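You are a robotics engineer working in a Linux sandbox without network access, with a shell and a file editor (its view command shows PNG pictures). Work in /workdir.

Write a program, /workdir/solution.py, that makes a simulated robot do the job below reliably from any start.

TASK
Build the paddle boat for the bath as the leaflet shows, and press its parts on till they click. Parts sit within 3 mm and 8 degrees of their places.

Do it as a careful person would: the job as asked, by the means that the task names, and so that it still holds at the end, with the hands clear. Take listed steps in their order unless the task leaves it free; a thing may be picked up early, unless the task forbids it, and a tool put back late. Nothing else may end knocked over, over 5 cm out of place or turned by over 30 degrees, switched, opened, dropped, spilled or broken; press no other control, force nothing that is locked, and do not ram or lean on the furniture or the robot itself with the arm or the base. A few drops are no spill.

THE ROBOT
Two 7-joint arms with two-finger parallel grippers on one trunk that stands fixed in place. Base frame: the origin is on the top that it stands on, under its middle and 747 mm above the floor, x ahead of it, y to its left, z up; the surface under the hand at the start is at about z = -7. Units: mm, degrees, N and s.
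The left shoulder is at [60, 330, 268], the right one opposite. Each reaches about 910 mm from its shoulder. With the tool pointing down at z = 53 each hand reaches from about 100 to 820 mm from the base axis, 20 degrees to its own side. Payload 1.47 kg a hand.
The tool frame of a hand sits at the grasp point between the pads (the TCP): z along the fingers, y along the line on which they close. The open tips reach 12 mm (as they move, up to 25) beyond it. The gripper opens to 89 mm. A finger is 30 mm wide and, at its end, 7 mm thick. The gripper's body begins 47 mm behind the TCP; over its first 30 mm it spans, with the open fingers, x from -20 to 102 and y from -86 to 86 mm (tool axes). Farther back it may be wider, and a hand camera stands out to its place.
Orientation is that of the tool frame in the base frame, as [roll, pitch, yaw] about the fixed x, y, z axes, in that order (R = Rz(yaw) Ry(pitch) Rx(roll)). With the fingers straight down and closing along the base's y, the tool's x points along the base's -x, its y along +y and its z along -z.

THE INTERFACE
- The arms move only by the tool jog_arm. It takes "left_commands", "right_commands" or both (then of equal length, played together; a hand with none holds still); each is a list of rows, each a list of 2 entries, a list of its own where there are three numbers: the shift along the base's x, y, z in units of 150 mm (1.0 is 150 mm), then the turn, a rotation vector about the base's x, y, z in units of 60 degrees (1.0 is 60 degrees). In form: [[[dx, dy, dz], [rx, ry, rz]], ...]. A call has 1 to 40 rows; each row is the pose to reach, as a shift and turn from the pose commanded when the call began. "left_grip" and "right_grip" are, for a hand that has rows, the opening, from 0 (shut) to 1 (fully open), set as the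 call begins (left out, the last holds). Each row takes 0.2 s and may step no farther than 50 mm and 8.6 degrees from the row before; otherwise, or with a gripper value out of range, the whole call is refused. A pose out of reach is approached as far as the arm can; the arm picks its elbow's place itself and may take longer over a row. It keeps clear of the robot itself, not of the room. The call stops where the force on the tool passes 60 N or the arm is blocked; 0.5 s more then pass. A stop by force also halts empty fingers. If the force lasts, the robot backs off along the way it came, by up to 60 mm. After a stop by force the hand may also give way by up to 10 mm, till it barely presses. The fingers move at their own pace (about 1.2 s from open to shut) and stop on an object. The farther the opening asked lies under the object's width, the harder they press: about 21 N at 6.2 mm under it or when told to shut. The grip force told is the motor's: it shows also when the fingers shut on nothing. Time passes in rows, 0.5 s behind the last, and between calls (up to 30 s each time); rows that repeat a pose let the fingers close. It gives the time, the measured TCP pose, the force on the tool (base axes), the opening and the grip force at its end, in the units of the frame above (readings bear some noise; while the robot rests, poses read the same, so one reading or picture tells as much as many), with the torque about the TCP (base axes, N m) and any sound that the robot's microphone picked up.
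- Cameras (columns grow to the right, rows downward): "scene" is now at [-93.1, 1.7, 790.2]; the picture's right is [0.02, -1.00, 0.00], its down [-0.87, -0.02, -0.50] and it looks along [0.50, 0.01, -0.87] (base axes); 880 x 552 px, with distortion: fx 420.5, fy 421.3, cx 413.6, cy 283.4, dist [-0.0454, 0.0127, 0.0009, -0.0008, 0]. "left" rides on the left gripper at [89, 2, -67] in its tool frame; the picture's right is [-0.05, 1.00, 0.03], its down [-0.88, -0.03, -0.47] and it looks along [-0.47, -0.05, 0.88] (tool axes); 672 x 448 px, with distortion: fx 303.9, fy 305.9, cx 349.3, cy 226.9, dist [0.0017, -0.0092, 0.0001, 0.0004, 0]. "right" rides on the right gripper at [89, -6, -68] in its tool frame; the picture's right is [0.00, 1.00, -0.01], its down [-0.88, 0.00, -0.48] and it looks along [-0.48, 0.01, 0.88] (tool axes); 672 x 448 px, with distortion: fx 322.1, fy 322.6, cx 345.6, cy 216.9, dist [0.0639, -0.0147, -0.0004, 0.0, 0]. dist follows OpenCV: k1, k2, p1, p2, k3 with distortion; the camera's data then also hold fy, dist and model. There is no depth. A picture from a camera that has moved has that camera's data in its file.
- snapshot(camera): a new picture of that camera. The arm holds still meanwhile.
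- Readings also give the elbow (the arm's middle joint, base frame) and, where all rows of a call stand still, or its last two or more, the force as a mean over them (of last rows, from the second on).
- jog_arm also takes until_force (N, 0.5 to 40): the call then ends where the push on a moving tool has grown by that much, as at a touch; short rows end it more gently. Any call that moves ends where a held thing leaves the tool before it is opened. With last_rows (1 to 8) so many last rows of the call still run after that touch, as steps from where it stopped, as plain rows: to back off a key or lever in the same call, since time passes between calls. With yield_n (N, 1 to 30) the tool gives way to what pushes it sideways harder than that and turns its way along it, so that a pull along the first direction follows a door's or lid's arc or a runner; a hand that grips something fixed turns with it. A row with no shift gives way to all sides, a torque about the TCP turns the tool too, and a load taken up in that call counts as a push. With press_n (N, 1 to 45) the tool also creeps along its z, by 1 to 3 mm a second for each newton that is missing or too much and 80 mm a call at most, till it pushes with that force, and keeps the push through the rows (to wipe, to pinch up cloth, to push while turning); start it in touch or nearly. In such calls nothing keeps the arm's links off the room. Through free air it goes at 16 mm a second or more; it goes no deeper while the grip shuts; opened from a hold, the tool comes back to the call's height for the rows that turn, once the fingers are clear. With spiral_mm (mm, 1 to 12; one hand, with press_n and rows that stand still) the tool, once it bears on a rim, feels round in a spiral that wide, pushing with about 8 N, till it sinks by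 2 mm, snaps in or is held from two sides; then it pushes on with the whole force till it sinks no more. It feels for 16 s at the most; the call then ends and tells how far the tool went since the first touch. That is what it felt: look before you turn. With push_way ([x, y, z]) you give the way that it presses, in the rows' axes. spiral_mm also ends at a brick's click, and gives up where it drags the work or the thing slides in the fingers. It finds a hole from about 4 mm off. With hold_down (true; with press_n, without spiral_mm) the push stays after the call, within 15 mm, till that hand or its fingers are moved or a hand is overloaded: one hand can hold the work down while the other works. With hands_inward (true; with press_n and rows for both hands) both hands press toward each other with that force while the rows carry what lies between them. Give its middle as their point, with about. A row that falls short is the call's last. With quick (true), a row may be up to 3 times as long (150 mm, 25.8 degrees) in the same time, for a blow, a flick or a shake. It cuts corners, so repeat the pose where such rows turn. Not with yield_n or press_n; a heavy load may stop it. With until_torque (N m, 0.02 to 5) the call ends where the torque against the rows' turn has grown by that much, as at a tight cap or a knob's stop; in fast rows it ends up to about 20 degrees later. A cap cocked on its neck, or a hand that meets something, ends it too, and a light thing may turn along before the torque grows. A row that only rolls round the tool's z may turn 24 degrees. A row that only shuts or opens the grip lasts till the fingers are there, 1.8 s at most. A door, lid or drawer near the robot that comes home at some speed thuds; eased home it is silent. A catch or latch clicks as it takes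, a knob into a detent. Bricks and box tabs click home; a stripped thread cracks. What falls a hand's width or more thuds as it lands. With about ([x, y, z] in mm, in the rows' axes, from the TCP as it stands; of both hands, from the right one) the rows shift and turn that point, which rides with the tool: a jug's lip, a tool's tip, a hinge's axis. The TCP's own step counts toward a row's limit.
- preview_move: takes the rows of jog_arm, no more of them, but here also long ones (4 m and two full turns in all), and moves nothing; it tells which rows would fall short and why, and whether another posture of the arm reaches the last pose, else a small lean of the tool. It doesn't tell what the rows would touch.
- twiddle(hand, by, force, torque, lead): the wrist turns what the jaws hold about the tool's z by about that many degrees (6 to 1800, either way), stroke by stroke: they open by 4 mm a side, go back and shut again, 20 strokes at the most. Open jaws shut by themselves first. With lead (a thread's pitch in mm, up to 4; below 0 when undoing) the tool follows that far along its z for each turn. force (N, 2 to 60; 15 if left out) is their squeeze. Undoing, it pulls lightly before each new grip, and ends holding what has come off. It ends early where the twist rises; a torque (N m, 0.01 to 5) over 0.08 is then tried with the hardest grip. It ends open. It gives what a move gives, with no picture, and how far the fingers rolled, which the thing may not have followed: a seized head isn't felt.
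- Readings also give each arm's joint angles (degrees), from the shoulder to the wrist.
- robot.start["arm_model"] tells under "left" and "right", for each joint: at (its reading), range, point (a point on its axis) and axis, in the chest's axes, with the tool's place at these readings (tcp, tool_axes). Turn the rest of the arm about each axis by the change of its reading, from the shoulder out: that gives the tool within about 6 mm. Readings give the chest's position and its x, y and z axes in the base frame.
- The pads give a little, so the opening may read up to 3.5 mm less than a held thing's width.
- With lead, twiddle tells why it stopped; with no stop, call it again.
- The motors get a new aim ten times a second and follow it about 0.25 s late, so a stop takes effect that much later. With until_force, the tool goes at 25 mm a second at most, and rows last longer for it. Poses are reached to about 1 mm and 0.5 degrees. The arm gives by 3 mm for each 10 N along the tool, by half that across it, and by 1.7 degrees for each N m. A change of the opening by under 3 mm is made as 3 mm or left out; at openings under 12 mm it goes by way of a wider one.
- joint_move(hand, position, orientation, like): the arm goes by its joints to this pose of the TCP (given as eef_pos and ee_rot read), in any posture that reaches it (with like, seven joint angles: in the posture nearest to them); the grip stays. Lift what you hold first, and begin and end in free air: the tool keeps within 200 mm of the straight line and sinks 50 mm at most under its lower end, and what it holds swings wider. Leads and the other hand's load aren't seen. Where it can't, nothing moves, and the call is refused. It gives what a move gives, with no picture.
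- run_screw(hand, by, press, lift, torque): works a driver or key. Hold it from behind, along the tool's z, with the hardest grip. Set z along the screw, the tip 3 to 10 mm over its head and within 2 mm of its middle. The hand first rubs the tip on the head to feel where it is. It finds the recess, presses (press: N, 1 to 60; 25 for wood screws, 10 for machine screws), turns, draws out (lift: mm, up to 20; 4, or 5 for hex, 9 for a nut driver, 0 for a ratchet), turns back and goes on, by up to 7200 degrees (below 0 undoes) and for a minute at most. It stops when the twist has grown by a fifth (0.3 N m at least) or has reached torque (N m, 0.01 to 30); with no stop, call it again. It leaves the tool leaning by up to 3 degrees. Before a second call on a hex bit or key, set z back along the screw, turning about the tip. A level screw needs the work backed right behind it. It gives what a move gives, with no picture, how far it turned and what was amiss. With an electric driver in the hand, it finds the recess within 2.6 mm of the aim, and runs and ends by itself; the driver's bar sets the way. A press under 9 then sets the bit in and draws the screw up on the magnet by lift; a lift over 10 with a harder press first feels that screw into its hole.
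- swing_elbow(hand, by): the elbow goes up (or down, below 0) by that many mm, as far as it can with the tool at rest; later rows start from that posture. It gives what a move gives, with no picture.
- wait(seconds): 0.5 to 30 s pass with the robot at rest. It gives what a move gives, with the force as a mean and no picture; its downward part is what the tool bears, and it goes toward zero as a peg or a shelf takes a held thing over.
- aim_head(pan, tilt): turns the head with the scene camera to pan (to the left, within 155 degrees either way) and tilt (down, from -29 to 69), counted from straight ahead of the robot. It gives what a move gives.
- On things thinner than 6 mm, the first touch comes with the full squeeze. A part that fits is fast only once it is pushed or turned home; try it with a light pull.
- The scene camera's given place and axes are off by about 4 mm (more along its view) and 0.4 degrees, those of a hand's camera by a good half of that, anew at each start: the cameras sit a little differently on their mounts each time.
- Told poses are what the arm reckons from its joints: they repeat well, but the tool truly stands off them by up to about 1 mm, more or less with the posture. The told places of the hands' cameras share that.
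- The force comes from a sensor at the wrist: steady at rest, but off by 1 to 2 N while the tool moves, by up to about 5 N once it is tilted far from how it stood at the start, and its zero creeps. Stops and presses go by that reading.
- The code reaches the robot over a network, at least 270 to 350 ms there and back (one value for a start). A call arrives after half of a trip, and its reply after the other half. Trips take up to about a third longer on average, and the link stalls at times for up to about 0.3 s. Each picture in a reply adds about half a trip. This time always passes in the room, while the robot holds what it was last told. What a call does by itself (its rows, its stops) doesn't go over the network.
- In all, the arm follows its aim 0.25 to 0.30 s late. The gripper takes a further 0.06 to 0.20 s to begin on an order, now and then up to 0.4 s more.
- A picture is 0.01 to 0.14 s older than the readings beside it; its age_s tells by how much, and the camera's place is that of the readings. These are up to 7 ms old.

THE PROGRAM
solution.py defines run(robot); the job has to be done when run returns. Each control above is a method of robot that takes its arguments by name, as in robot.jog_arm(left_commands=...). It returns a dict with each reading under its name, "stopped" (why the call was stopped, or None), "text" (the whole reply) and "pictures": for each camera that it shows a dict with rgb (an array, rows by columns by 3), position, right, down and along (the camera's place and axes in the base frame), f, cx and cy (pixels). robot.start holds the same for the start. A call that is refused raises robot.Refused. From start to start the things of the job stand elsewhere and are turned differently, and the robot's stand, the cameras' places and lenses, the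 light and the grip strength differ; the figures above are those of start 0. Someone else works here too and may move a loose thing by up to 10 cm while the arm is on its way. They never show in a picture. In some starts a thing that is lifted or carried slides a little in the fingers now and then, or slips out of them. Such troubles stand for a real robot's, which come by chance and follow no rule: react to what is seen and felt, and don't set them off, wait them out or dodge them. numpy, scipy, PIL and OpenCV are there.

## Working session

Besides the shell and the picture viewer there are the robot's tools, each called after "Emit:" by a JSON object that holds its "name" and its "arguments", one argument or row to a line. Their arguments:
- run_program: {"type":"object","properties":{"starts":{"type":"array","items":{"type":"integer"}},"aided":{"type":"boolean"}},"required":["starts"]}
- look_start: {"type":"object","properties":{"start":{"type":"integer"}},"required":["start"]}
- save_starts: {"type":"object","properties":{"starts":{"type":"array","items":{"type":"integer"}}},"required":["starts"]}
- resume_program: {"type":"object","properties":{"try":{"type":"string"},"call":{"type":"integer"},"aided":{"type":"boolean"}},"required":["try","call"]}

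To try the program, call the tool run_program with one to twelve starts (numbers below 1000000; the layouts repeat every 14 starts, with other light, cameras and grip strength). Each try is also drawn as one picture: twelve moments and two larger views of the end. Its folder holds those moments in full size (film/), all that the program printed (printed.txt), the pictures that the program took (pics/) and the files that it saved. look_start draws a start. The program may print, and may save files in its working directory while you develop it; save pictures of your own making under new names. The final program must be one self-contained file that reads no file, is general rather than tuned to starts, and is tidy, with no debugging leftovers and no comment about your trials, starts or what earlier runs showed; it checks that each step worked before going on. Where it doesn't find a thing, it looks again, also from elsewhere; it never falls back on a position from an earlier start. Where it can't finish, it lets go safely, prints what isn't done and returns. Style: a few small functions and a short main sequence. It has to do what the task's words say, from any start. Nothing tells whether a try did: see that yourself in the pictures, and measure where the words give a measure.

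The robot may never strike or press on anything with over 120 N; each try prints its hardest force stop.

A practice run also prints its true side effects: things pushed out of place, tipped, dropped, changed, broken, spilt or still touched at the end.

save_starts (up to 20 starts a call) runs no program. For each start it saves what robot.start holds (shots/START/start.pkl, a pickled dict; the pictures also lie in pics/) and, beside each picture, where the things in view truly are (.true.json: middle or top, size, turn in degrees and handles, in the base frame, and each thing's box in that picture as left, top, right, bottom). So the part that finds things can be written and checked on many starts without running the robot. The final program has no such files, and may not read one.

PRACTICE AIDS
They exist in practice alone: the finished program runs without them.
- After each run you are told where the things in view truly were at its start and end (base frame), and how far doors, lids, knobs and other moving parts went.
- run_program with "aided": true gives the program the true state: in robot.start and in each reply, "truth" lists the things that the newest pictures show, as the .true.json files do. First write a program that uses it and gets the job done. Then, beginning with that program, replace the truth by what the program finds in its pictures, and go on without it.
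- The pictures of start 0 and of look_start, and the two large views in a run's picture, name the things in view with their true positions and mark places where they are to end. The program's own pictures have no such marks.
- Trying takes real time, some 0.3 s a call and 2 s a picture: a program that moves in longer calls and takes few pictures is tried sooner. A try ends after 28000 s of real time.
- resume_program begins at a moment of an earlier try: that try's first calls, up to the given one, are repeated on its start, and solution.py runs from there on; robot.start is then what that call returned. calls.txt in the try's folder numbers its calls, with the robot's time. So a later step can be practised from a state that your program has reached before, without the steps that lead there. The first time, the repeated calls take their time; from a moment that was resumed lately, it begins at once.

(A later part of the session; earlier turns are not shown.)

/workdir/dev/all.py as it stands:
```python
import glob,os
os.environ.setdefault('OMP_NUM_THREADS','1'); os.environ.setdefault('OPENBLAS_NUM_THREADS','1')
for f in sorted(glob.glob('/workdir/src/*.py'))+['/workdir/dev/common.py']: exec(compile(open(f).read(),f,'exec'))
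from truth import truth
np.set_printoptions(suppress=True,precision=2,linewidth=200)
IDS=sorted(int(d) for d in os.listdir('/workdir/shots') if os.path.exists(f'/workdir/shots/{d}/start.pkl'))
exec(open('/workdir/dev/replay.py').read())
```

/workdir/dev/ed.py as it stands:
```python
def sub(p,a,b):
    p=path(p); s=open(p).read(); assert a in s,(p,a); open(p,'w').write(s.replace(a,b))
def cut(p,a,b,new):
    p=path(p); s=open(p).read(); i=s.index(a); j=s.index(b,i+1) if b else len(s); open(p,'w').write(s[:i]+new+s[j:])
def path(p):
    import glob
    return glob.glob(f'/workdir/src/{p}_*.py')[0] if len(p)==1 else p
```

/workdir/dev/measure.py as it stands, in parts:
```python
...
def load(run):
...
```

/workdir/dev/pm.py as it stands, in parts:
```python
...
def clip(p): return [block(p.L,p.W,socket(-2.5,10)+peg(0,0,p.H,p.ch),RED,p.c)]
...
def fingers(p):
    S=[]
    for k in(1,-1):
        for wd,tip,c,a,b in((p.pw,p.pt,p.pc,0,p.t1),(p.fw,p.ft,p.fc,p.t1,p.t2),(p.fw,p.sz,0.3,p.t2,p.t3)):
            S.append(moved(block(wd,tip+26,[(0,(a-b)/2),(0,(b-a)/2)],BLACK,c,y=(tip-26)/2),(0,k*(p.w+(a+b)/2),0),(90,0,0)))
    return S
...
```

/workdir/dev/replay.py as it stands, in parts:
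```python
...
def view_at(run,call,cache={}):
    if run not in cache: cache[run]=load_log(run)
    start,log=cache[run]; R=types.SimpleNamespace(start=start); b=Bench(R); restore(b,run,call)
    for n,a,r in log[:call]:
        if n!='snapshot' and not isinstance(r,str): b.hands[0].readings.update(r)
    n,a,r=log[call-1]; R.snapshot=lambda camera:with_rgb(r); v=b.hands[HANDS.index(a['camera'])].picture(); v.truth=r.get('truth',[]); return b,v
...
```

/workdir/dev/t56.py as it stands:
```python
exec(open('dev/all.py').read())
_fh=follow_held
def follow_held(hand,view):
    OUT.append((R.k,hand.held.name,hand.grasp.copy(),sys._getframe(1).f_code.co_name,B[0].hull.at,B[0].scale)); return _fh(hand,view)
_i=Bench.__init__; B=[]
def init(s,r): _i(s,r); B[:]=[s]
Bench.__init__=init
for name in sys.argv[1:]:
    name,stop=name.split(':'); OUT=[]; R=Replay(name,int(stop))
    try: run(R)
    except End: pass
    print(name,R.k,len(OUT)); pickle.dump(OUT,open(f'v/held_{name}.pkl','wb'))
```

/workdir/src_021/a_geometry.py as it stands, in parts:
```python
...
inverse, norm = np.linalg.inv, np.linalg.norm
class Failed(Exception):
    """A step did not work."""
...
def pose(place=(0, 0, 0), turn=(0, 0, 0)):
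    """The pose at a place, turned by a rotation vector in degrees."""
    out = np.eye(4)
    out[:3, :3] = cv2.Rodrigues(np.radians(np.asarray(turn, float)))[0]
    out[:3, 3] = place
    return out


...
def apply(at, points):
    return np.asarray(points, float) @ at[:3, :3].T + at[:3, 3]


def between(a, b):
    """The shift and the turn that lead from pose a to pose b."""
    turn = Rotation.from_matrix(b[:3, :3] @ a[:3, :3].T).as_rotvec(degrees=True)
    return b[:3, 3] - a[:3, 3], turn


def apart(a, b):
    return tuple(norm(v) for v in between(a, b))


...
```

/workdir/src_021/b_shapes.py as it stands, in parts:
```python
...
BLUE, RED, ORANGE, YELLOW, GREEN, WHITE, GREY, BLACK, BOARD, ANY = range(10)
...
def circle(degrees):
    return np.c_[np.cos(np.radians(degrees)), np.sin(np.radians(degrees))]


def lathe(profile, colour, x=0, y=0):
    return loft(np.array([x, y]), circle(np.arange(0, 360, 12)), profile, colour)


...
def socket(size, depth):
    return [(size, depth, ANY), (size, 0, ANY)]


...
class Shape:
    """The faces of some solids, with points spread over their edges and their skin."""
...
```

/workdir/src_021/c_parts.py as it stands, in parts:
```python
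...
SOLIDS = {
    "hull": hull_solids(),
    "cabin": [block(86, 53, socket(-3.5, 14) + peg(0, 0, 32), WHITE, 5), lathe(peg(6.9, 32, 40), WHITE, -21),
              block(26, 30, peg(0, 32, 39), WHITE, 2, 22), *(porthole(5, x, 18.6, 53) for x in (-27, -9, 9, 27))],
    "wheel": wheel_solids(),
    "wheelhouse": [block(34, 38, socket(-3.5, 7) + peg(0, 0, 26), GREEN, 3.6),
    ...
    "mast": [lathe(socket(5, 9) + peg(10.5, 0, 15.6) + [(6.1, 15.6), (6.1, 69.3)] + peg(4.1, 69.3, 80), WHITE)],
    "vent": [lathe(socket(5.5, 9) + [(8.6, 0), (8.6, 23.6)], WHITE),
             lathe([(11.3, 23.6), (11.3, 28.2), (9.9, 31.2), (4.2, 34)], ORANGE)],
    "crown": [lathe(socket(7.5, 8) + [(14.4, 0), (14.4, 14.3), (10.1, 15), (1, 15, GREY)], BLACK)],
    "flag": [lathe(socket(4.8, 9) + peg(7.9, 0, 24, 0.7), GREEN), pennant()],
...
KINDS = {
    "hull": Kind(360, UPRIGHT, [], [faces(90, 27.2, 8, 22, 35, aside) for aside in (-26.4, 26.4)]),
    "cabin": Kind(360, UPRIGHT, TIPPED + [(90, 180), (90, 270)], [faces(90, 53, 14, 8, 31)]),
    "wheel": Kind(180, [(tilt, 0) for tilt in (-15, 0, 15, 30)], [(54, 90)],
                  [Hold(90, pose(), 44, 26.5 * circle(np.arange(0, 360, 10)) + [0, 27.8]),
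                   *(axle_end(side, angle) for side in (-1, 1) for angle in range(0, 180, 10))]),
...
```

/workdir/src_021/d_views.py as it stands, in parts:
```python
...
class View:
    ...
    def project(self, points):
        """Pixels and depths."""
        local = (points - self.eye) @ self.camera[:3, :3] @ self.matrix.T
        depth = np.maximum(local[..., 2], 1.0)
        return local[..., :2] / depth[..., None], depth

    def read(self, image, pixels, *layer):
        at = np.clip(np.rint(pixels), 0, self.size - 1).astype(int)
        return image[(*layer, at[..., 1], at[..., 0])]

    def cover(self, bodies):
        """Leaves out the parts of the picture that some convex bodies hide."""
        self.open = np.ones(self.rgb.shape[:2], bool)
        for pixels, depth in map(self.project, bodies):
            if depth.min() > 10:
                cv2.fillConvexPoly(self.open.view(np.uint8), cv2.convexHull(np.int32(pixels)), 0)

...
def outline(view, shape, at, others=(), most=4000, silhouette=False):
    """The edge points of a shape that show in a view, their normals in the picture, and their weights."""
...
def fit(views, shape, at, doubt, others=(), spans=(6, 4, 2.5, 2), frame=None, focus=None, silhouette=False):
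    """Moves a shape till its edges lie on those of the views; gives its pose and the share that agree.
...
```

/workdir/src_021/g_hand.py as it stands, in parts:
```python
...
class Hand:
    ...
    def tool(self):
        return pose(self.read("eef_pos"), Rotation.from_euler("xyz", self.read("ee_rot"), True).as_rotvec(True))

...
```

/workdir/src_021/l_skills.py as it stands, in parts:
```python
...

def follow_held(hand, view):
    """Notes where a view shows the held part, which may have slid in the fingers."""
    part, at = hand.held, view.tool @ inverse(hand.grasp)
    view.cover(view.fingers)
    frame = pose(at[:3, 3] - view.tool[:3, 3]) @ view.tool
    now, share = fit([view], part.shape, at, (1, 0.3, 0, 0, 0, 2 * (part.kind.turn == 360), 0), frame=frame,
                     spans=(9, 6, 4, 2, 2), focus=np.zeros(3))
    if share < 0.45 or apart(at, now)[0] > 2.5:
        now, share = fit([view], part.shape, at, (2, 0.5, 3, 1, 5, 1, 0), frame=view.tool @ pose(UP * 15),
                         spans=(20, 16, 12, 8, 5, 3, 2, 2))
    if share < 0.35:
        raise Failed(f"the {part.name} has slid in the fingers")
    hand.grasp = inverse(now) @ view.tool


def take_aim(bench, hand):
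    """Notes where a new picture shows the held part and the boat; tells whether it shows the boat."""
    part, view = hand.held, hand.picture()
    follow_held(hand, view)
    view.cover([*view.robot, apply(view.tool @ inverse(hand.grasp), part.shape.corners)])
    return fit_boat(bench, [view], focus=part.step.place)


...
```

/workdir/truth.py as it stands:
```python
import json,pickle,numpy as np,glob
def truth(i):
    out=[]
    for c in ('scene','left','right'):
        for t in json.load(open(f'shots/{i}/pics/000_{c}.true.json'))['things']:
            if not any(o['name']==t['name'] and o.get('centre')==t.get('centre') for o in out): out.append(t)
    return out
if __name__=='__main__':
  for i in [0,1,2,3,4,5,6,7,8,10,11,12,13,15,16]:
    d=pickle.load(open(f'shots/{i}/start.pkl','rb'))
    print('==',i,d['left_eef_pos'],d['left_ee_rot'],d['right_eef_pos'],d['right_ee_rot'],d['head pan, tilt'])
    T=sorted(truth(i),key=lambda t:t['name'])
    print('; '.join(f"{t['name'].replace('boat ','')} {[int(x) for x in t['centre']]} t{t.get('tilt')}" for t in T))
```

View /workdir/v/a.png

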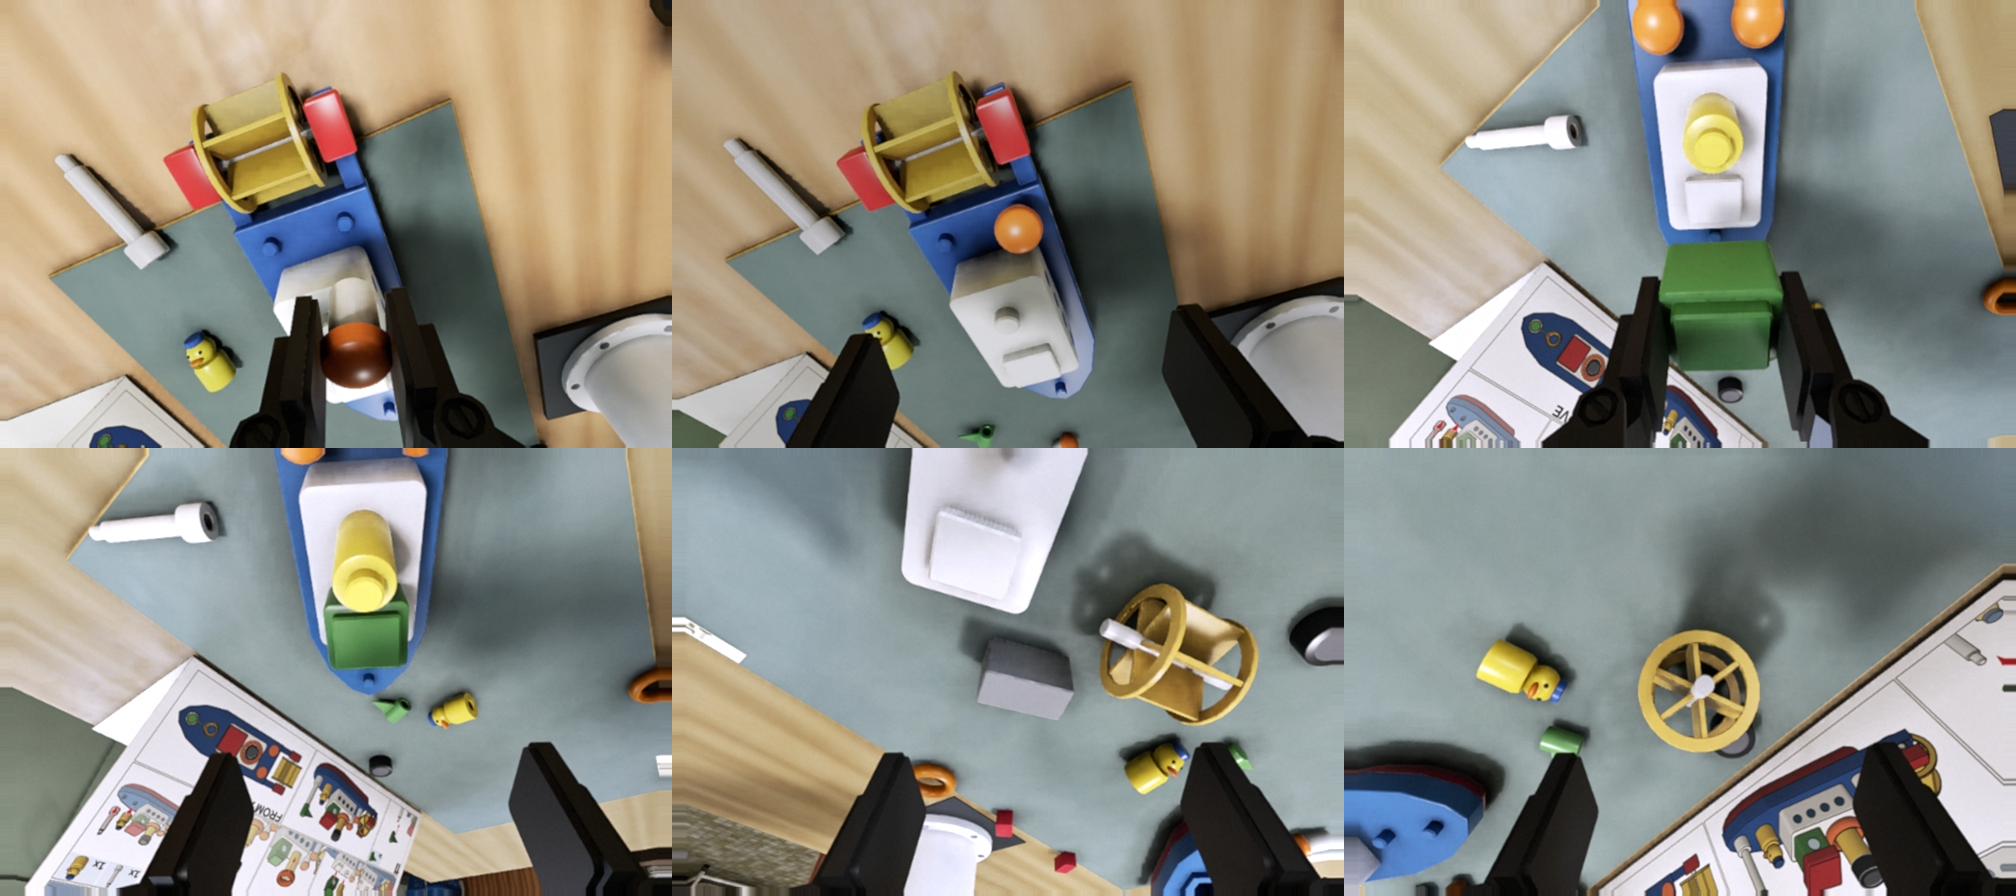

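```bash
cd /workdir && ls v/held_*; (setsid nohup python3 dev/t56.py 021_start19:814 > v/t56.txt 2>&1 &) ; cat > dev/t57.py <<'E'
exec(open('dev/all.py').read())
NAMES={'boat hull':'hull','ballast block':'ballast','paddle wheel':'wheel','life ring':'ring','boat cabin':'cabin','axle clip':'clip','deck vent':'vent','wheelhouse':'wheelhouse','smokestack':'stack','wheelhouse roof':'roof','smokestack crown':'crown','duck captain':'duck','boat mast':'mast','boat flag':'flag'}
np.set_printoptions(precision=1)
def cases(runs):
    for r in runs:
        for call,name,grasp,who,hull,scale in pickle.load(open(f'v/held_{r}.pkl','rb')):
            b,v=view_at(r,call); shape=Shape(SOLIDS[name],scale); at=v.tool@inverse(grasp); v.cover(v.fingers)
            def err(at):
                c=apply(at,shape.middle*[name!='duck',1,1]); ts=[t for t in v.truth if NAMES.get(t['name'])==name and 'centre' in t]
                return (c-min(ts,key=lambda t:norm(c-t['centre']))['centre'])@v.tool[:3,:3]
            yield r,call,name,who,v,shape,at,err
if __name__=='__main__':
  for r,call,name,who,v,shape,at,err in cases(sys.argv[1:]):
    frame=pose(at[:3,3]-v.tool[:3,3])@v.tool; yaw=2*(KINDS[name].turn==360); out=[]
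    for doubt,spans,focus in (((1,.3,0,0,0,yaw,0),(9,6,4,2,2),np.zeros(3)),((1,.3,1,0,0,yaw,0),(9,6,4,2,2),np.zeros(3)),((1,.3,0,0,0,yaw,2),(9,6,4,2,2),np.zeros(3)),((0,.3,3,0,0,yaw,0),(16,12,9,6,4,2,2),np.zeros(3))):
        now,share=fit([v],shape,at,doubt,frame=frame,spans=spans,focus=focus); out.append(f'{share:.2f} {str(err(now)):17}'+(f'{100*norm(now[:3,0])-100:4.1f}' if doubt[6] else ''))
    print(r[-2:],call,f'{name:10}',who[:4],f'{str(err(at)):17}','|',' | '.join(out))
E
python3 dev/t57.py 021_start0 021_start27 021_start25
```

```text
v/held_011_start1.pkl
v/held_011_start2.pkl
v/held_021_start0.pkl
v/held_021_start25.pkl
v/held_021_start27.pkl
t0 74 hull       carr [0.9 0.2 0.6]     | 0.48 [0.6 0.1 0.6]     | 0.49 [0.6 0.1 0.5]     | 0.49 [0.5 0.1 0.6]     0.1 | 0.47 [0.9 0.1 0.6]    
t0 111 ballast    take [ 2.2  0.  -0.4]  | 0.84 [ 0.2  0.2 -0.4]  | 0.86 [ 0.5  0.1 -0.8]  | 0.86 [ 0.2  0.1 -0.4]  0.3 | 0.45 [ 2.2 -0.1 -2.1] 
t0 113 ballast    take [ 0.9 -0.3 -0.4]  | 0.84 [ 0.9 -0.3 -0.4]  | 0.86 [ 1.1 -0.3 -0.7]  | 0.87 [ 0.8 -0.3 -0.5]  0.3 | 0.85 [ 0.9 -0.3 -0.5] 
t0 137 cabin      take [ 0.2  0.2 -0.8]  | 0.52 [ 0.4  0.3 -0.8]  | 0.62 [ 0.2  0.3 -0.2]  | 0.62 [ 0.7  0.3 -0.7] -0.6 | 0.62 [ 0.2  0.3 -0.2] 
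t0 139 cabin      take [-0.4  0.3 -0.4]  | 0.56 [-0.3  0.3 -0.4]  | 0.66 [-0.5  0.2  0.2]  | 0.66 [-0.1  0.3 -0.3] -0.5 | 0.64 [-0.4  0.3  0.1] 
t0 170 wheel      carr [ 0.   0.7 -0.6]  | 0.61 [ 0.3  0.7 -0.6]  | 0.63 [ 0.2  0.8 -0.3]  | 0.63 [ 0.3  0.8 -0.6] -0.3 | 0.62 [ 0.   0.8 -0.1] 
t0 190 wheel      take [-0.7  0.6 -0.2]  | 0.53 [ 0.1  0.7 -0.2]  | 0.57 [-0.3  0.6  0.4]  | 0.57 [ 0.1  0.6 -0.1] -0.5 | 0.57 [-0.7  0.5  0.9] 
t0 192 wheel      take [ 0.1  0.7 -1. ]  | 0.58 [ 0.1  0.7 -1. ]  | 0.59 [-0.2  0.6 -0.5]  | 0.60 [ 0.1  0.6 -0.8] -0.5 | 0.59 [ 0.1  0.7 -0.7] 
t0 214 clip       carr [-0.1  0.  -0.6]  | 0.72 [ 0.3  0.1 -0.6]  | 0.82 [-0.4  0.   0.3]  | 0.85 [ 0.3  0.  -0.4] -1.4 | 0.79 [-0.1  0.  -0. ] 
t0 238 clip       take [-0.4 -0.4  0.5]  | 0.84 [-0.5 -0.4  0.5]  | 0.86 [-0.8 -0.4  0.9]  | 0.86 [-0.5 -0.4  0.6] -0.6 | 0.83 [-0.4 -0.4  0.4] 
t0 248 clip       take [-0.  -0.9  0.4]  | 0.55 [ 0.1 -0.9  0.4]  | 0.56 [-0.3 -0.8  0.7]  | 0.57 [-0.1 -0.8  0.5] -0.6 | 0.55 [-0.  -0.9  0.5] 
t0 290 clip       carr [-0.   0.1  0.3]  | 0.87 [0.1 0.1 0.3]     | 0.87 [-0.   0.2  0.4]  | 0.87 [0.1 0.2 0.3]    -0.2 | 0.87 [-0.   0.2  0.4] 
t0 310 clip       take [-0.8 -0.9 -0.5]  | 0.77 [-0.2 -1.  -0.5]  | 0.80 [-0.7 -0.9 -0. ]  | 0.80 [-0.3 -0.9 -0.5] -0.6 | 0.80 [-0.8 -0.9  0.1] 
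t0 320 clip       take [ 0.4 -0.2 -0.5]  | 0.73 [ 0.4 -0.2 -0.5]  | 0.73 [ 0.4 -0.2 -0.5]  | 0.73 [ 0.4 -0.2 -0.5]  0.0 | 0.73 [ 0.4 -0.2 -0.5] 
t0 366 vent       carr [ 1.5 -0.1 -1.2]  | 0.85 [ 1.1 -0.  -1.2]  | 0.91 [ 0.7  0.  -0.8]  | 0.95 [ 0.9  0.  -1.1] -0.9 | 0.75 [ 1.5 -0.  -1.5] 
t0 389 vent       take [ 0.5  0.4 -0.1]  | 0.59 [ 0.3  0.4 -0.1]  | 0.69 [-0.3  0.4  0.8]  | 0.71 [0.4 0.4 0.2]    -1.3 | 0.57 [ 0.5  0.4 -0.3] 
t0 391 vent       take [ 0.3  0.5 -0.6]  | 0.63 [ 0.6  0.3 -0.6]  | 0.70 [0.  0.3 0.1]     | 0.71 [ 0.6  0.3 -0.4] -0.9 | 0.69 [ 0.3  0.3 -0.1] 
t0 429 vent       carr [-0.1  0.4  0.6]  | 0.55 [0.3 0.4 0.6]     | 0.57 [-0.2  0.4  1.3]  | 0.61 [0.5 0.5 0.9]    -1.8 | 0.57 [-0.1  0.4  1.3] 
t0 449 vent       take [ 2.1  0.3 -1.5]  | 0.41 [ 2.1  0.4 -1.5]  | 0.41 [ 2.   0.4 -1.3]  | 0.30 [ 1.3  0.5 -1.1] -2.2 | 0.41 [ 2.1  0.4 -1.4] 
t0 451 vent       take [-3.   0.1  2.7]  | 0.79 [-2.9  0.2  2.7]  | 0.80 [-2.8  0.2  2.6]  | 0.81 [-2.9  0.2  2.7]  0.3 | 0.79 [-3.   0.2  2.8] 
t0 494 stack      carr [ 0.8  0.1 -2.2]  | 0.35 [ 0.9  0.1 -2.2]  | 0.41 [ 2.2  0.  -0.2]  | 0.66 [ 2.1  0.  -1.7] -5.3 | 0.44 [0.8 0.1 0.9]    
t0 517 stack      take [ 0.4  1.1 -0.7]  | 0.67 [ 0.5  0.9 -0.7]  | 0.77 [0.  0.9 0.3]     | 0.79 [ 0.7  1.  -0.4] -1.2 | 0.73 [0.4 1.  0.1]    
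t0 519 stack      take [ 0.4  0.  -1.2]  | 0.65 [ 0.5  0.2 -1.2]  | 0.79 [-0.1  0.1 -0.2]  | 0.81 [ 0.6  0.1 -0.9] -1.2 | 0.73 [ 0.4  0.2 -0.6] 
t0 548 wheelhouse take [ 1.4 -0.2 -0.3]  | 0.70 [ 0.8 -0.1 -0.3]  | 0.70 [ 1.  -0.1 -0.5]  | 0.70 [ 0.8 -0.1 -0.3]  0.1 | 0.69 [ 1.4 -0.2 -1. ] 
t0 550 wheelhouse take [ 0.3 -0.2 -0.3]  | 0.66 [ 0.3 -0.2 -0.3]  | 0.68 [ 0.4 -0.2 -0.4]  | 0.67 [ 0.3 -0.2 -0.3]  0.1 | 0.67 [ 0.3 -0.2 -0.3] 
t0 589 ring       take [ 0.8 -0.2  0.5]  | 0.66 [ 0.8 -0.2  0.5]  | 0.66 [ 0.9 -0.2  0.4]  | 0.66 [ 0.8 -0.2  0.5]  0.2 | 0.65 [ 0.8 -0.2  0.4] 
t0 591 ring       take [ 0.2 -0.3 -0.1]  | 0.71 [ 0.2 -0.3 -0.1]  | 0.72 [ 0.1 -0.3 -0. ]  | 0.71 [ 0.2 -0.3 -0.1] -0.1 | 0.71 [ 0.2 -0.3 -0.1] 
t0 612 crown      take [ 0.1 -0.7  0.4]  | 0.82 [-0.3 -0.7  0.4]  | 0.83 [-0.5 -0.6  0.6]  | 0.83 [-0.3 -0.6  0.4] -0.3 | 0.79 [ 0.1 -0.7  0.1] 
t0 614 crown      take [-1.2 -0.3 -0.2]  | 0.82 [-1.2 -0.3 -0.2]  | 0.83 [-1.4 -0.3  0.1]  | 0.83 [-1.2 -0.3 -0.1] -0.3 | 0.82 [-1.2 -0.3 -0.1] 
t0 643 roof       take [ 1.   0.5 -0.6]  | 0.59 [ 0.5  0.5 -0.6]  | 0.83 [-0.2  0.4  0.5]  | 0.84 [ 0.8  0.5 -0.5] -1.5 | 0.47 [ 1.   0.5 -0.4] 
t0 645 roof       take [-0.2 -0.   0.2]  | 0.47 [-0.1  0.   0.2]  | 0.73 [-0.8 -0.1  1.3]  | 0.75 [ 0.2 -0.1  0.3] -1.5 | 0.62 [-0.2 -0.   0.9] 
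t0 670 duck       carr [ 0.   0.1 -2.6]  | 0.48 [ 2.   0.1 -2.6]  | 0.62 [ 0.4  0.  -1.1]  | 0.66 [ 1.6  0.1 -2.4] -2.2 | 0.66 [ 0.   0.  -0.6] 
t0 693 duck       take [ 2.  -0.4 -0.1]  | 0.68 [ 1.4 -0.3 -0.1]  | 0.69 [ 1.2 -0.3  0.1]  | 0.69 [ 1.4 -0.3 -0. ] -0.5 | 0.60 [ 2.  -0.2 -0.7] 
t0 695 duck       take [ 0.8  0.1 -0.1]  | 0.67 [ 0.9  0.1 -0.1]  | 0.67 [ 0.9  0.1 -0.1]  | 0.67 [ 0.9  0.1 -0.1] -0.0 | 0.67 [ 0.8  0.1 -0. ] 
t0 738 mast       carr [-0.9  1.  -2.3]  | 0.30 [-0.3  1.  -2.3]  | 0.40 [-0.5  1.  -1.5]  | 0.35 [-0.1  1.  -2.3] -0.4 | 0.57 [-0.9  1.  -0.2] 
t0 759 mast       take [ 0.3  1.2 -0.3]  | 0.70 [ 0.2  0.9 -0.3]  | 0.70 [ 0.3  0.9 -0.4]  | 0.70 [ 0.2  0.8 -0.3]  0.1 | 0.70 [ 0.3  0.8 -0.6] 
t0 761 mast       take [0.5 0.  0.3]     | 0.75 [ 0.5 -0.   0.3]  | 0.75 [ 0.5 -0.   0.3]  | 0.75 [ 0.5 -0.   0.2]  0.2 | 0.74 [ 0.5 -0.   0.4] 
t0 787 flag       carr [-1.6  0.6 -1.8]  | 0.43 [ 0.7  0.5 -1.8]  | 0.58 [-0.6  0.3 -0.3]  | 0.37 [ 0.3  0.3 -1.9]  0.5 | 0.63 [-2.   0.2  1.3] 
t0 808 flag       carr [ 0.3  0.4 -1.4]  | 0.51 [ 0.9 -0.  -1.4]  | 0.50 [ 0.7 -0.1 -1.2]  | 0.51 [ 0.9 -0.  -1.4] -0.0 | 0.51 [ 0.3 -0.1 -0.7] 
t0 831 flag       take [ 1.1 -0.3 -0.7]  | 0.57 [ 1.1 -0.1 -0.7]  | 0.58 [ 1.  -0.1 -0.6]  | 0.65 [ 1.3 -0.1 -0.5] -1.3 | 0.56 [ 1.1 -0.1 -0.8] 
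t0 833 flag       take [ 1.2 -0.7 -0.8]  | 0.54 [ 1.9 -0.7 -0.8]  | 0.60 [ 1.  -0.6 -0.7]  | 0.72 [ 1.5 -0.6 -0.6] -1.6 | 0.58 [ 1.2 -0.7 -0.2] 
27 81 wheel      carr [ 0.6 -0.1 -0.5]  | 0.69 [ 0.2  0.1 -0.5]  | 0.69 [ 0.2  0.1 -0.4]  | 0.69 [ 0.2  0.1 -0.5] -0.1 | 0.65 [ 0.6 -0.  -0.9] 
27 105 clip       carr [ 0.4 -0.8  0.3]  | 0.80 [ 0.1 -0.7  0.3]  | 0.82 [-0.1 -0.7  0.5]  | 0.82 [ 0.1 -0.7  0.3] -0.3 | 0.76 [ 0.4 -0.8  0.1] 
27 123 hull       carr [-0.4 -0.1  0.7]  | 0.51 [-0.4 -0.1  0.7]  | 0.51 [-0.4 -0.2  0.7]  | 0.51 [-0.4 -0.2  0.7] -0.1 | 0.51 [-0.4 -0.2  0.7] 
27 163 ballast    take [-0.7 -0.4 -0.5]  | 0.77 [-0.7 -0.3 -0.5]  | 0.83 [-1.2 -0.5  0.2]  | 0.82 [-0.6 -0.5 -0.4] -0.7 | 0.81 [-0.7 -0.3 -0.4] 
27 165 ballast    take [-0.3  0.1  0.1]  | 0.83 [-0.1  0.1  0.1]  | 0.84 [-0.3  0.1  0.5]  | 0.84 [-0.1  0.1  0.2] -0.3 | 0.84 [-0.3  0.1  0.5] 
27 188 cabin      take [ 0.1 -0.7 -1.5]  | 0.38 [-0.2 -0.7 -1.5]  | 0.58 [-0.6 -0.5 -0.5]  | 0.58 [ 0.2 -0.5 -1.3] -1.0 | 0.36 [ 0.1 -0.6 -1.1] 
27 190 cabin      take [-0.3 -0.4 -0.3]  | 0.60 [-0.2 -0.4 -0.3]  | 0.60 [-0.2 -0.4 -0.4]  | 0.60 [-0.3 -0.4 -0.3]  0.1 | 0.60 [-0.3 -0.4 -0.3] 
27 227 wheel      take [ 0.2 -0.7 -1.1]  | 0.57 [ 0.  -0.5 -1.1]  | 0.61 [-0.2 -0.5 -0.7]  | 0.62 [ 0.  -0.5 -1. ] -0.4 | 0.55 [ 0.2 -0.5 -1.3] 
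27 229 wheel      take [ 0.7 -0.3 -0.5]  | 0.60 [ 0.7 -0.3 -0.5]  | 0.62 [ 0.4 -0.3  0. ]  | 0.62 [ 0.7 -0.2 -0.3] -0.4 | 0.61 [ 0.7 -0.3 -0.4] 
27 254 clip       take [-0.1 -0.2 -0.6]  | 0.77 [ 0.7 -0.1 -0.6]  | 0.88 [-0.  -0.   0.4]  | 0.88 [ 0.7  0.  -0.5] -1.1 | 0.88 [-0.1 -0.   0.4] 
27 264 clip       take [-0.2 -0.3 -1.1]  | 0.59 [ 0.  -0.2 -1.1]  | 0.68 [-0.7 -0.3 -0.3]  | 0.70 [-0.2 -0.3 -1. ] -1.2 | 0.62 [-0.2 -0.2 -0.8] 
27 309 clip       carr [ 0.5 -0.5 -1.6]  | 0.69 [ 0.1 -0.5 -1.6]  | 0.76 [-0.3 -0.4 -1. ]  | 0.82 [ 0.2 -0.4 -1.5] -1.5 | 0.62 [ 0.5 -0.5 -2.2] 
27 333 clip       take [ 0.3  0.1 -0.7]  | 0.64 [-0.1  0.3 -0.7]  | 0.77 [-0.8  0.3  0.3]  | 0.78 [-0.   0.3 -0.6] -1.6 | 0.54 [ 0.3  0.2 -1.2] 
27 343 clip       take [ 0.2 -0.1  0.1]  | 0.52 [-0.4 -0.1  0.1]  | 0.53 [-0.3 -0.1 -0.1]  | 0.52 [-0.4 -0.1  0.1]  0.1 | 0.51 [ 0.2 -0.1 -0.7] 
27 386 vent       carr [ 0.5 -0.7 -1.5]  | 0.46 [ 1.1 -0.4 -1.5]  | 0.62 [-0.3 -0.3 -0.2]  | 0.62 [ 0.8 -0.3 -1.5] -1.7 | 0.57 [ 0.5 -0.3 -0.9] 
27 409 vent       carr [ 0.7 -0.8 -1.4]  | 0.42 [ 0.9 -0.6 -1.4]  | 0.54 [ 0.1 -0.5 -0.3]  | 0.57 [ 1.  -0.5 -1.1] -1.5 | 0.46 [ 0.7 -0.6 -0.9] 
27 431 vent       take [ 0.1 -0.3 -1.2]  | 0.35 [-0.1 -0.3 -1.2]  | 0.49 [-0.9 -0.2  0.1]  | 0.54 [ 0.  -0.1 -0.9] -1.7 | 0.37 [ 0.1 -0.3 -0.5] 
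27 433 vent       take [-2.7 -0.4  2.1]  | 0.79 [-2.7 -0.4  2.1]  | 0.80 [-2.5 -0.4  1.8]  | 0.80 [-2.7 -0.4  2. ]  0.3 | 0.78 [-2.7 -0.4  2.1] 
25 79 wheel      carr [-0.2  0.4 -0.1]  | 0.69 [-0.2  0.4 -0.1]  | 0.72 [-0.4  0.4  0.2]  | 0.71 [-0.1  0.4 -0. ] -0.3 | 0.71 [-0.2  0.4 -0. ] 
25 96 hull       carr [-0.2 -0.2 -0. ]  | 0.64 [-0.3  0.1 -0. ]  | 0.68 [-0.2 -0.1 -0.4]  | 0.67 [-0.5 -0.  -0.1]  0.4 | 0.67 [-0.2 -0.2 -0.5] 
25 166 ballast    take [ 1.9 -0.2 -0.6]  | 0.87 [ 0.9 -0.2 -0.6]  | 0.87 [ 0.8 -0.2 -0.5]  | 0.87 [ 0.9 -0.2 -0.5] -0.2 | 0.58 [ 1.9 -0.3 -2.4] 
25 168 ballast    take [ 0.7  0.3 -0.2]  | 0.87 [ 0.7  0.3 -0.2]  | 0.87 [ 0.6  0.3 -0.1]  | 0.87 [ 0.7  0.3 -0.2] -0.1 | 0.87 [ 0.7  0.3 -0.2] 
25 191 cabin      take [ 0.8  0.3 -0.1]  | 0.61 [ 0.8  0.4 -0.1]  | 0.64 [0.6 0.4 0.2]     | 0.64 [ 0.9  0.4 -0. ] -0.3 | 0.62 [0.8 0.4 0. ]    
25 193 cabin      take [ 0.4 -0.1 -1. ]  | 0.62 [ 0.5 -0.1 -1. ]  | 0.64 [ 0.4 -0.1 -0.8]  | 0.64 [ 0.6 -0.1 -1. ] -0.3 | 0.64 [ 0.4 -0.1 -0.9] 
25 248 wheel      carr [ 0.8  0.2 -0. ]  | 0.81 [ 0.6  0.3 -0. ]  | 0.78 [0.3 0.3 0.3]     | 0.78 [0.6 0.3 0.1]    -0.4 | 0.79 [ 0.8  0.3 -0.2] 
25 269 wheel      take [ 0.1  0.2 -0.3]  | 0.58 [ 0.3  0.4 -0.3]  | 0.67 [-0.1  0.4  0.4]  | 0.66 [ 0.4  0.3 -0.2] -0.7 | 0.66 [0.1 0.4 0.3]    
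25 271 wheel      take [ 1.5  0.4 -1. ]  | 0.63 [ 1.5  0.4 -1. ]  | 0.65 [ 1.3  0.4 -0.6]  | 0.65 [ 1.5  0.5 -0.9] -0.4 | 0.64 [ 1.5  0.4 -0.8] 
25 296 clip       carr [-0.8  0.2 -1.3]  | 0.57 [ 0.4  0.3 -1.3]  | 0.56 [-0.1  0.2 -0.5]  | 0.72 [ 0.7  0.3 -1.1] -2.3 | 0.68 [-0.8  0.3  0.6] 
25 322 clip       take [-0.1 -0.5  0.2]  | 0.60 [ 0.4 -0.5  0.2]  | 0.73 [-0.7 -0.5  1.1]  | 0.76 [ 0.1 -0.5  0.3] -1.8 | 0.66 [-0.1 -0.5  0.7] 
25 331 clip       take [ 1.  -0.3 -0.1]  | 0.70 [ 1.  -0.3 -0.1]  | 0.75 [ 0.4 -0.3  0.5]  | 0.77 [ 0.8 -0.3  0. ] -1.2 | 0.68 [ 1.  -0.3 -0. ] 
25 360 clip       take [-0.3 -0.2 -0.6]  | 0.58 [ 0.3 -0.2 -0.6]  | 0.71 [-0.4 -0.2  0.4]  | 0.83 [ 0.6 -0.3 -0.4] -2.5 | 0.71 [-0.3 -0.2  0.4] 
25 369 clip       take [ 0.2  0.5 -0.4]  | 0.65 [ 0.6  0.5 -0.4]  | 0.65 [ 0.3  0.5 -0.1]  | 0.66 [ 0.6  0.5 -0.4] -0.6 | 0.65 [ 0.2  0.5 -0. ] 
25 403 vent       carr [ 0.   0.6 -0.7]  | 0.65 [-0.6  0.6 -0.7]  | 0.67 [-0.9  0.6 -0.4]  | 0.69 [-0.5  0.6 -0.6] -1.2 | 0.58 [ 0.   0.6 -1.6] 
25 424 vent       take [ 0.3  0.6 -0.7]  | 0.51 [ 0.1  0.9 -0.7]  | 0.64 [-0.6  0.8  0.3]  | 0.65 [ 0.2  0.8 -0.4] -1.3 | 0.51 [ 0.3  0.6 -0.3] 
25 426 vent       take [ 0.7  0.5 -1. ]  | 0.64 [ 1.   0.3 -1. ]  | 0.71 [ 0.4  0.3 -0.3]  | 0.72 [ 1.   0.3 -0.9] -0.9 | 0.70 [ 0.7  0.3 -0.6] 
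25 451 vent       carr [ 0.6  0.6 -1.6]  | 0.33 [ 1.7  0.6 -1.6]  | 0.35 [ 1.1  0.6 -1. ]  | 0.38 [ 1.5  0.9 -1.6] -1.5 | 0.35 [ 0.6  0.6 -0.7] 
25 472 vent       carr [ 0.4  0.5 -0.6]  | 0.56 [ 0.8  0.2 -0.6]  | 0.61 [0.1 0.3 0.2]     | 0.66 [ 0.6  0.4 -0.4] -1.6 | 0.59 [0.4 0.2 0. ]    
25 493 vent       take [ 0.3 -0.1 -0.1]  | 0.58 [ 0.6 -0.1 -0.1]  | 0.69 [-0.1 -0.1  0.9]  | 0.69 [ 0.7 -0.1  0.1] -1.1 | 0.67 [ 0.3 -0.1  0.7] 
25 495 vent       take [ 0.5 -0.3 -0.1]  | 0.67 [ 0.9 -0.2 -0.1]  | 0.70 [ 0.5 -0.2  0.4]  | 0.70 [ 0.9 -0.3 -0. ] -0.7 | 0.70 [ 0.5 -0.2  0.3] 
25 533 stack      carr [ 0.6 -0.3 -1. ]  | 0.59 [ 1.5 -0.2 -1. ]  | 0.77 [ 0.5 -0.3  0.3]  | 0.77 [ 1.6 -0.3 -0.8] -1.5 | 0.77 [ 0.6 -0.3  0.3] 
25 554 stack      take [ 0.1  0.2 -0.2]  | 0.76 [-0.1  0.2 -0.2]  | 0.82 [-0.5  0.2  0.4]  | 0.83 [-0.1  0.2 -0. ] -0.7 | 0.72 [ 0.1  0.2 -0.5] 
25 556 stack      take [ 0.7 -0.1 -0.1]  | 0.70 [ 0.8  0.  -0.1]  | 0.77 [0.4 0.  0.6]     | 0.78 [0.9 0.  0.1]    -0.8 | 0.74 [ 0.7 -0.   0.3] 
25 582 wheelhouse take [ 0.2 -0.5 -4.5]  | 0.26 [-0.5 -0.5 -4.5]  | 0.27 [ 0.  -0.4 -5. ]  | 0.27 [-0.4 -0.4 -4.6]  0.7 | 0.73 [ 0.2 -0.4 -0.1] 
25 584 wheelhouse take [ 0.3  0.4 -0.3]  | 0.28 [ 0.1  0.5 -0.3]  | 0.28 [-0.1  0.4 -0.2]  | 0.28 [-0.   0.4 -0.3] -0.3 | 0.27 [ 0.3  0.5 -0.4] 
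```

```bash
cd /workdir && cat > dev/t58.py <<'E'
__name__='x'; exec(open('dev/t57.py').read())
ims=[]
for r,call,name,who,v,shape,at,err in cases(['021_start0','021_start27','021_start25']):
    if name!='vent' or call in (451,433,391,426,495) and r!='021_start25': continue
    frame=pose(at[:3,3]-v.tool[:3,3])@v.tool
    now,share=fit([v],shape,at,(1,.3,1,0,0,0,1),frame=frame,spans=(9,6,4,2,2),focus=np.zeros(3))
    c=v.project(apply(now,shape.middle))[0]; M=np.array([[4,0,200-4*c[0]],[0,4,280-4*c[1]]]); im=cv2.warpAffine(v.rgb,M,(400,560),flags=cv2.INTER_CUBIC); im=np.uint8(255*(im/255)**.7)
    for p in v.project(apply(now,outline(v,shape,now)[0]))[0]: cv2.circle(im,np.int32(M@[*p,1]),1,(0,255,0),-1)
    cv2.putText(im,f'{r[-2:]} {call} {share:.2f}',(5,20),0,.6,(255,0,255),2); ims.append(im)
ims=ims[:10]; cv2.imwrite('v/a.png',np.vstack([np.hstack(ims[:5]),np.hstack(ims[5:])])[...,::-1])
E
python3 dev/t58.py
```

```text
(no output)
```

View /workdir/v/a.png

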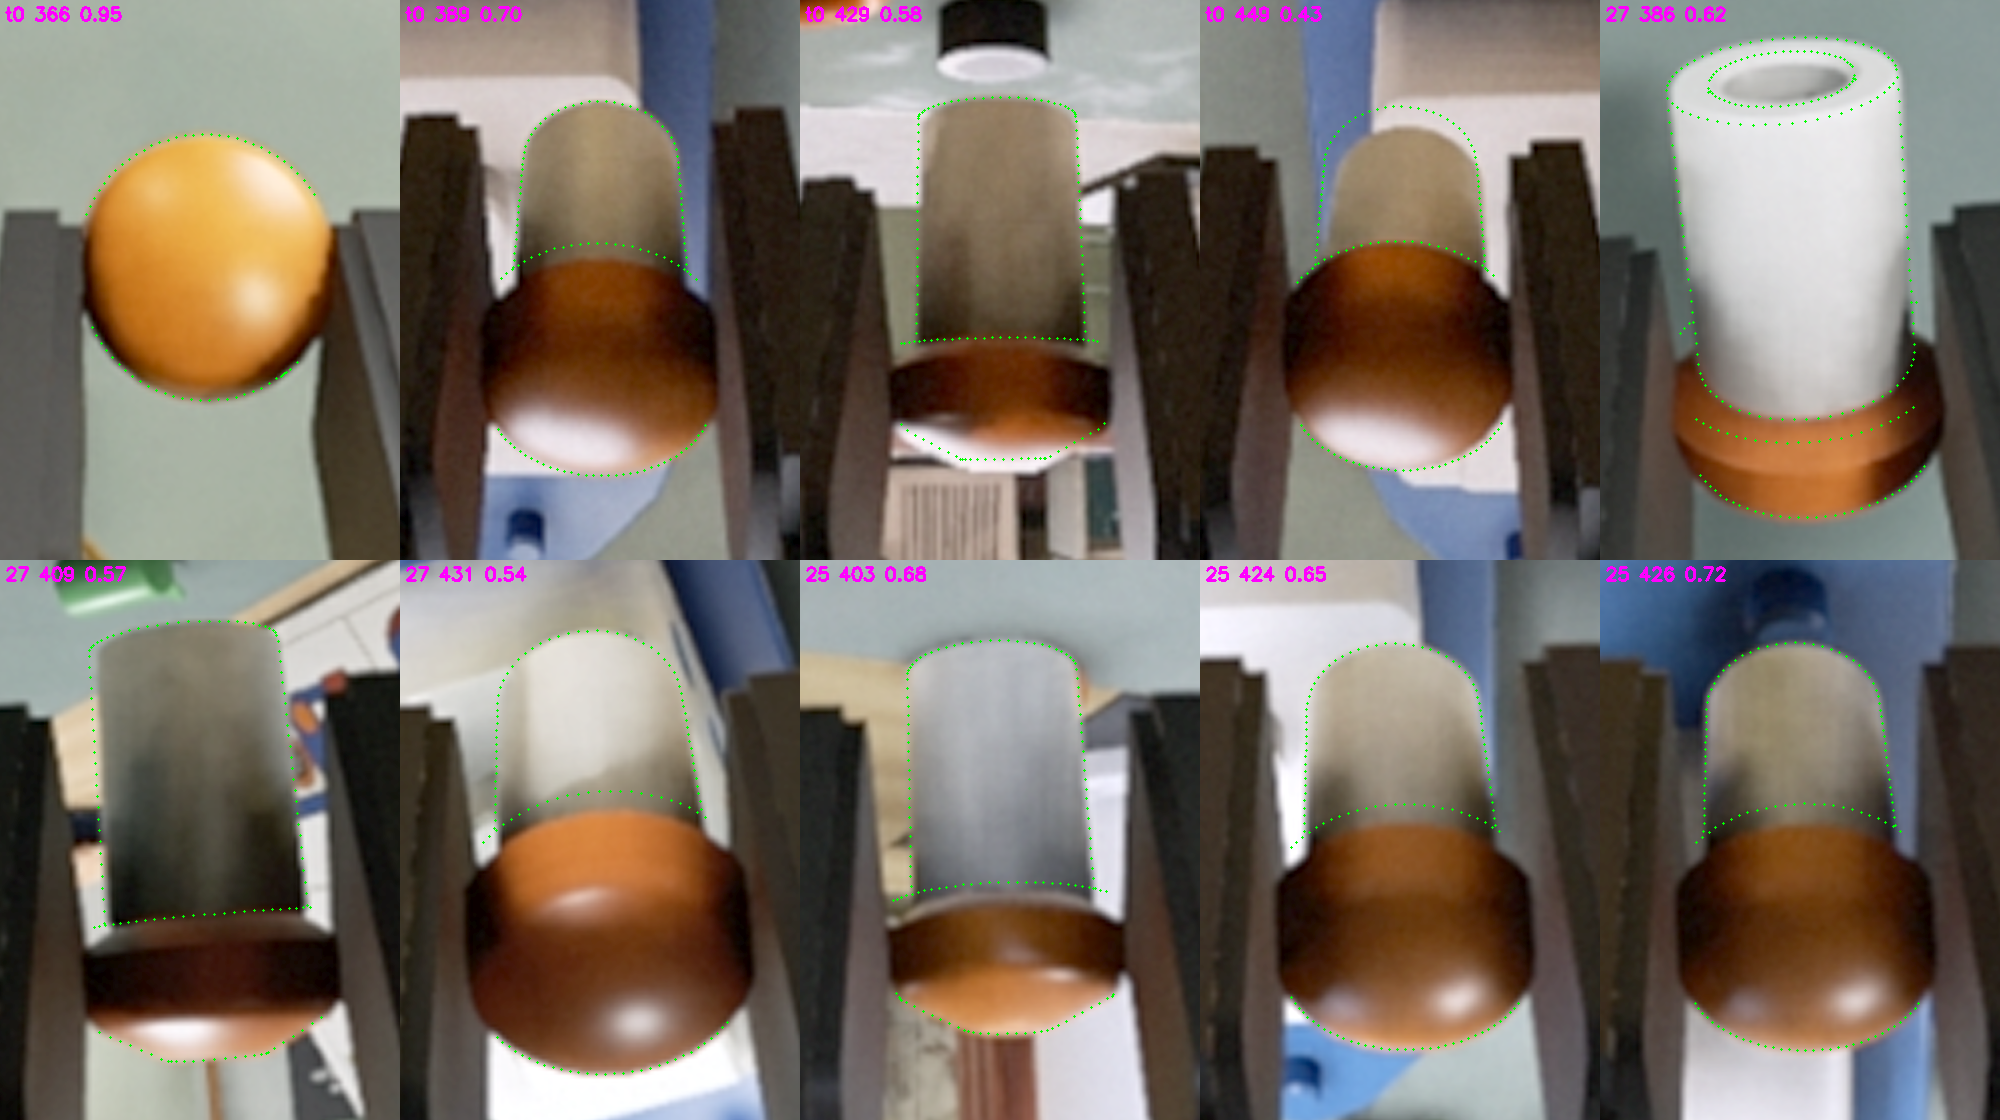

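```bash
cd /workdir && cat > dev/t59.py <<'E'
__name__='x'; exec(open('dev/t57.py').read())
C=[(v,at,shape.corners[:,2].max()/34) for r,call,name,who,v,shape,at,err in cases(['021_start0','021_start27','021_start25']) if name=='vent' and (r[-2:],call) not in (('t0',449),('t0',451),('27',433))]
def model(p): return [lathe(socket(5.2, 9) + [(p[0], 0), (p[0], p[1])], WHITE), lathe([(p[0],p[1]),(p[2], p[3]), (p[2], p[4]), (p[5], 32.5), (p[6], 34)], ORANGE)]
def score(p):
    S={s:Shape(model(p),s) for s in {c[2] for c in C}}
    return np.array([fit([v],S[s],at,(1,.3,1,0,0,0,0),frame=pose(at[:3,3]-v.tool[:3,3])@v.tool,spans=(9,6,4,2,2))[1] for v,at,s in C])
p=np.array([8.5,23.8,11.3,25.7,29.8,8.3,3.5]); best=score(p).mean(); print(best)
for d in (0.4,0.2,0.2,0.1):
    for k in range(len(p)):
        for s in (-1,1):
            q=p.copy(); q[k]+=s*d*(3 if k==6 else 1); v=score(q).mean()
            if v>best: p,best=q,v; break
    print(p,best)
print(100*score(p))
E
python3 dev/t59.py; cat v/t56.txt
```

```text
0.7103779476324608
[ 8.5 23.8 11.3 25.7 29.4  8.7  3.5] 0.7172471116113275
[ 8.5 23.8 11.1 25.7 29.6  8.7  3.5] 0.7224689214870811
[ 8.5 23.6 11.1 25.7 29.6  8.7  4.1] 0.7228792686005469
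[ 8.4 23.7 11.1 25.7 29.7  8.7  3.8] 0.7309356812379775
[94.9 78.8 80.8 60.9 64.  67.5 74.8 70.2 81.1 76.2 49.9 74.3 79.4 70.5]
bash: line 401: setsid: command not found
```

```bash
cd /workdir && python3 - <<'E'
exec(open('dev/ed.py').read())
cut('c','    "vent": [lathe','    "crown": [lathe','''    "vent": [lathe(socket(5.2, 9) + [(8.5, 0), (8.5, 23.7)], WHITE),
             lathe([(8.5, 23.7), (11.2, 25.7), (11.2, 29.7), (8.7, 32.5), (3.8, 34)], ORANGE)],
''')
cut('l','def follow_held','def take_aim','''def follow_held(hand, view):
    """Notes where a view shows the held part, which may have slid along the fingers."""
    part, at, along = hand.held, view.tool @ inverse(hand.grasp), view.tool[:3, 2]
    view.cover(view.fingers)
    fits = [fit([view], part.shape, pose(slide * along) @ at, (1, 0.3, 1, 0, 0, 2 * (part.kind.turn == 360), 0),
                frame=pose(at[:3, 3] - view.tool[:3, 3]) @ view.tool, spans=(9, 6, 4, 2, 2), focus=np.zeros(3))
            for slide in (-3, 0, 3, 6, 9)]
    now, share = max(fits, key=lambda pair: pair[1] - 0.02 * apart(at, pair[0])[0])
    if share < 0.42:
        raise Failed(f"the {part.name} has turned in the fingers")
    sight = apply(now, part.shape.middle) - view.eye
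    misjudged_depth = sight / (sight @ along) * np.clip(between(at, now)[0] @ along / 2, -0.8, 0.8)
    hand.grasp = inverse(pose(-misjudged_depth) @ now) @ view.tool


''')
E
cat > dev/t60.py <<'E'
__name__='x'; exec(open('dev/t57.py').read())
_fit=fit; S=[]
def fit(*a,**k):
    r=_fit(*a,**k); S.append(r[1]); return r
E=[]
for r,call,name,who,v,shape,at,err in cases(sys.argv[1:]):
    h=types.SimpleNamespace(held=types.SimpleNamespace(shape=shape,kind=KINDS[name],name=name),grasp=inverse(at)@v.tool); S.clear()
    try: follow_held(h,v)
    except Failed as e: print(e)
    e=err(v.tool@inverse(h.grasp)); E.append(e)
    if np.abs(e).max()>1.2 or max(S)<.57: print(r[-2:],call,name,who[:4],err(at),e,np.array(S)*100)
print(np.mean(E,0),np.std(E,0))
E
python3 dev/t60.py 021_start0 021_start27 021_start25
```

```text
t0 74 hull carr [0.9 0.2 0.6] [0.4 0.1 0.5] [49.7 48.9 47.6 14.9 13.1]
t0 190 wheel take [-0.7  0.6 -0.2] [-0.1  0.6  0.1] [49.7 57.  56.6 49.6 23.4]
t0 248 clip take [-0.  -0.9  0.4] [-0.1 -0.8  0.6] [47.8 56.4 55.6 31.6 35.4]
the vent has turned in the fingers
t0 449 vent take [ 2.1  0.3 -1.5] [ 2.1  0.3 -1.5] [34.4 35.7 33.9 29.6 10.7]
t0 451 vent take [-3.   0.1  2.7] [-2.7  0.2  2.7] [55.2 60.  52.7 43.7 16.3]
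t0 494 stack carr [ 0.8  0.1 -2.2] [-0.2  0.1  1.5] [30.  41.2 44.9 51.7  6.5]
t0 614 crown take [-1.2 -0.3 -0.2] [-1.3 -0.3 -0. ] [81.2 83.  82.3 12.9 12.7]
t0 693 duck take [ 2.  -0.4 -0.1] [ 1.3 -0.3 -0. ] [67.  69.1 65.8 11.2 14. ]
t0 808 flag carr [ 0.3  0.4 -1.4] [ 0.8 -0.  -1.3] [43.2 50.5 50.4 41.8 16.2]
27 123 hull carr [-0.4 -0.1  0.7] [-0.4 -0.2  0.7] [48.2 50.6 50.9 22.4 16.7]
27 309 clip carr [ 0.5 -0.5 -1.6] [-0.  -0.4 -1.3] [53.4 76.  45.7 39.3 29.4]
27 343 clip take [ 0.2 -0.1  0.1] [-0.4 -0.1  0. ] [44.2 52.7 52.4 26.7 26.8]
27 433 vent take [-2.7 -0.4  2.1] [-2.5 -0.4  2.3] [52.2 59.5 56.9 27.1 19.1]
25 271 wheel take [ 1.5  0.4 -1. ] [ 1.4  0.4 -0.8] [61.7 64.5 63.  39.4 12.6]
25 451 vent carr [ 0.6  0.6 -1.6] [ 0.2  0.4 -0.6] [44.9 46.3 50.7 11.9  5.2]
the wheelhouse has turned in the fingers
25 584 wheelhouse take [ 0.3  0.4 -0.3] [ 0.3  0.4 -0.3] [21.4 27.8 20.3 16.8 15.3]
[ 0.1  0.  -0. ] [0.7 0.4 0.7]
```

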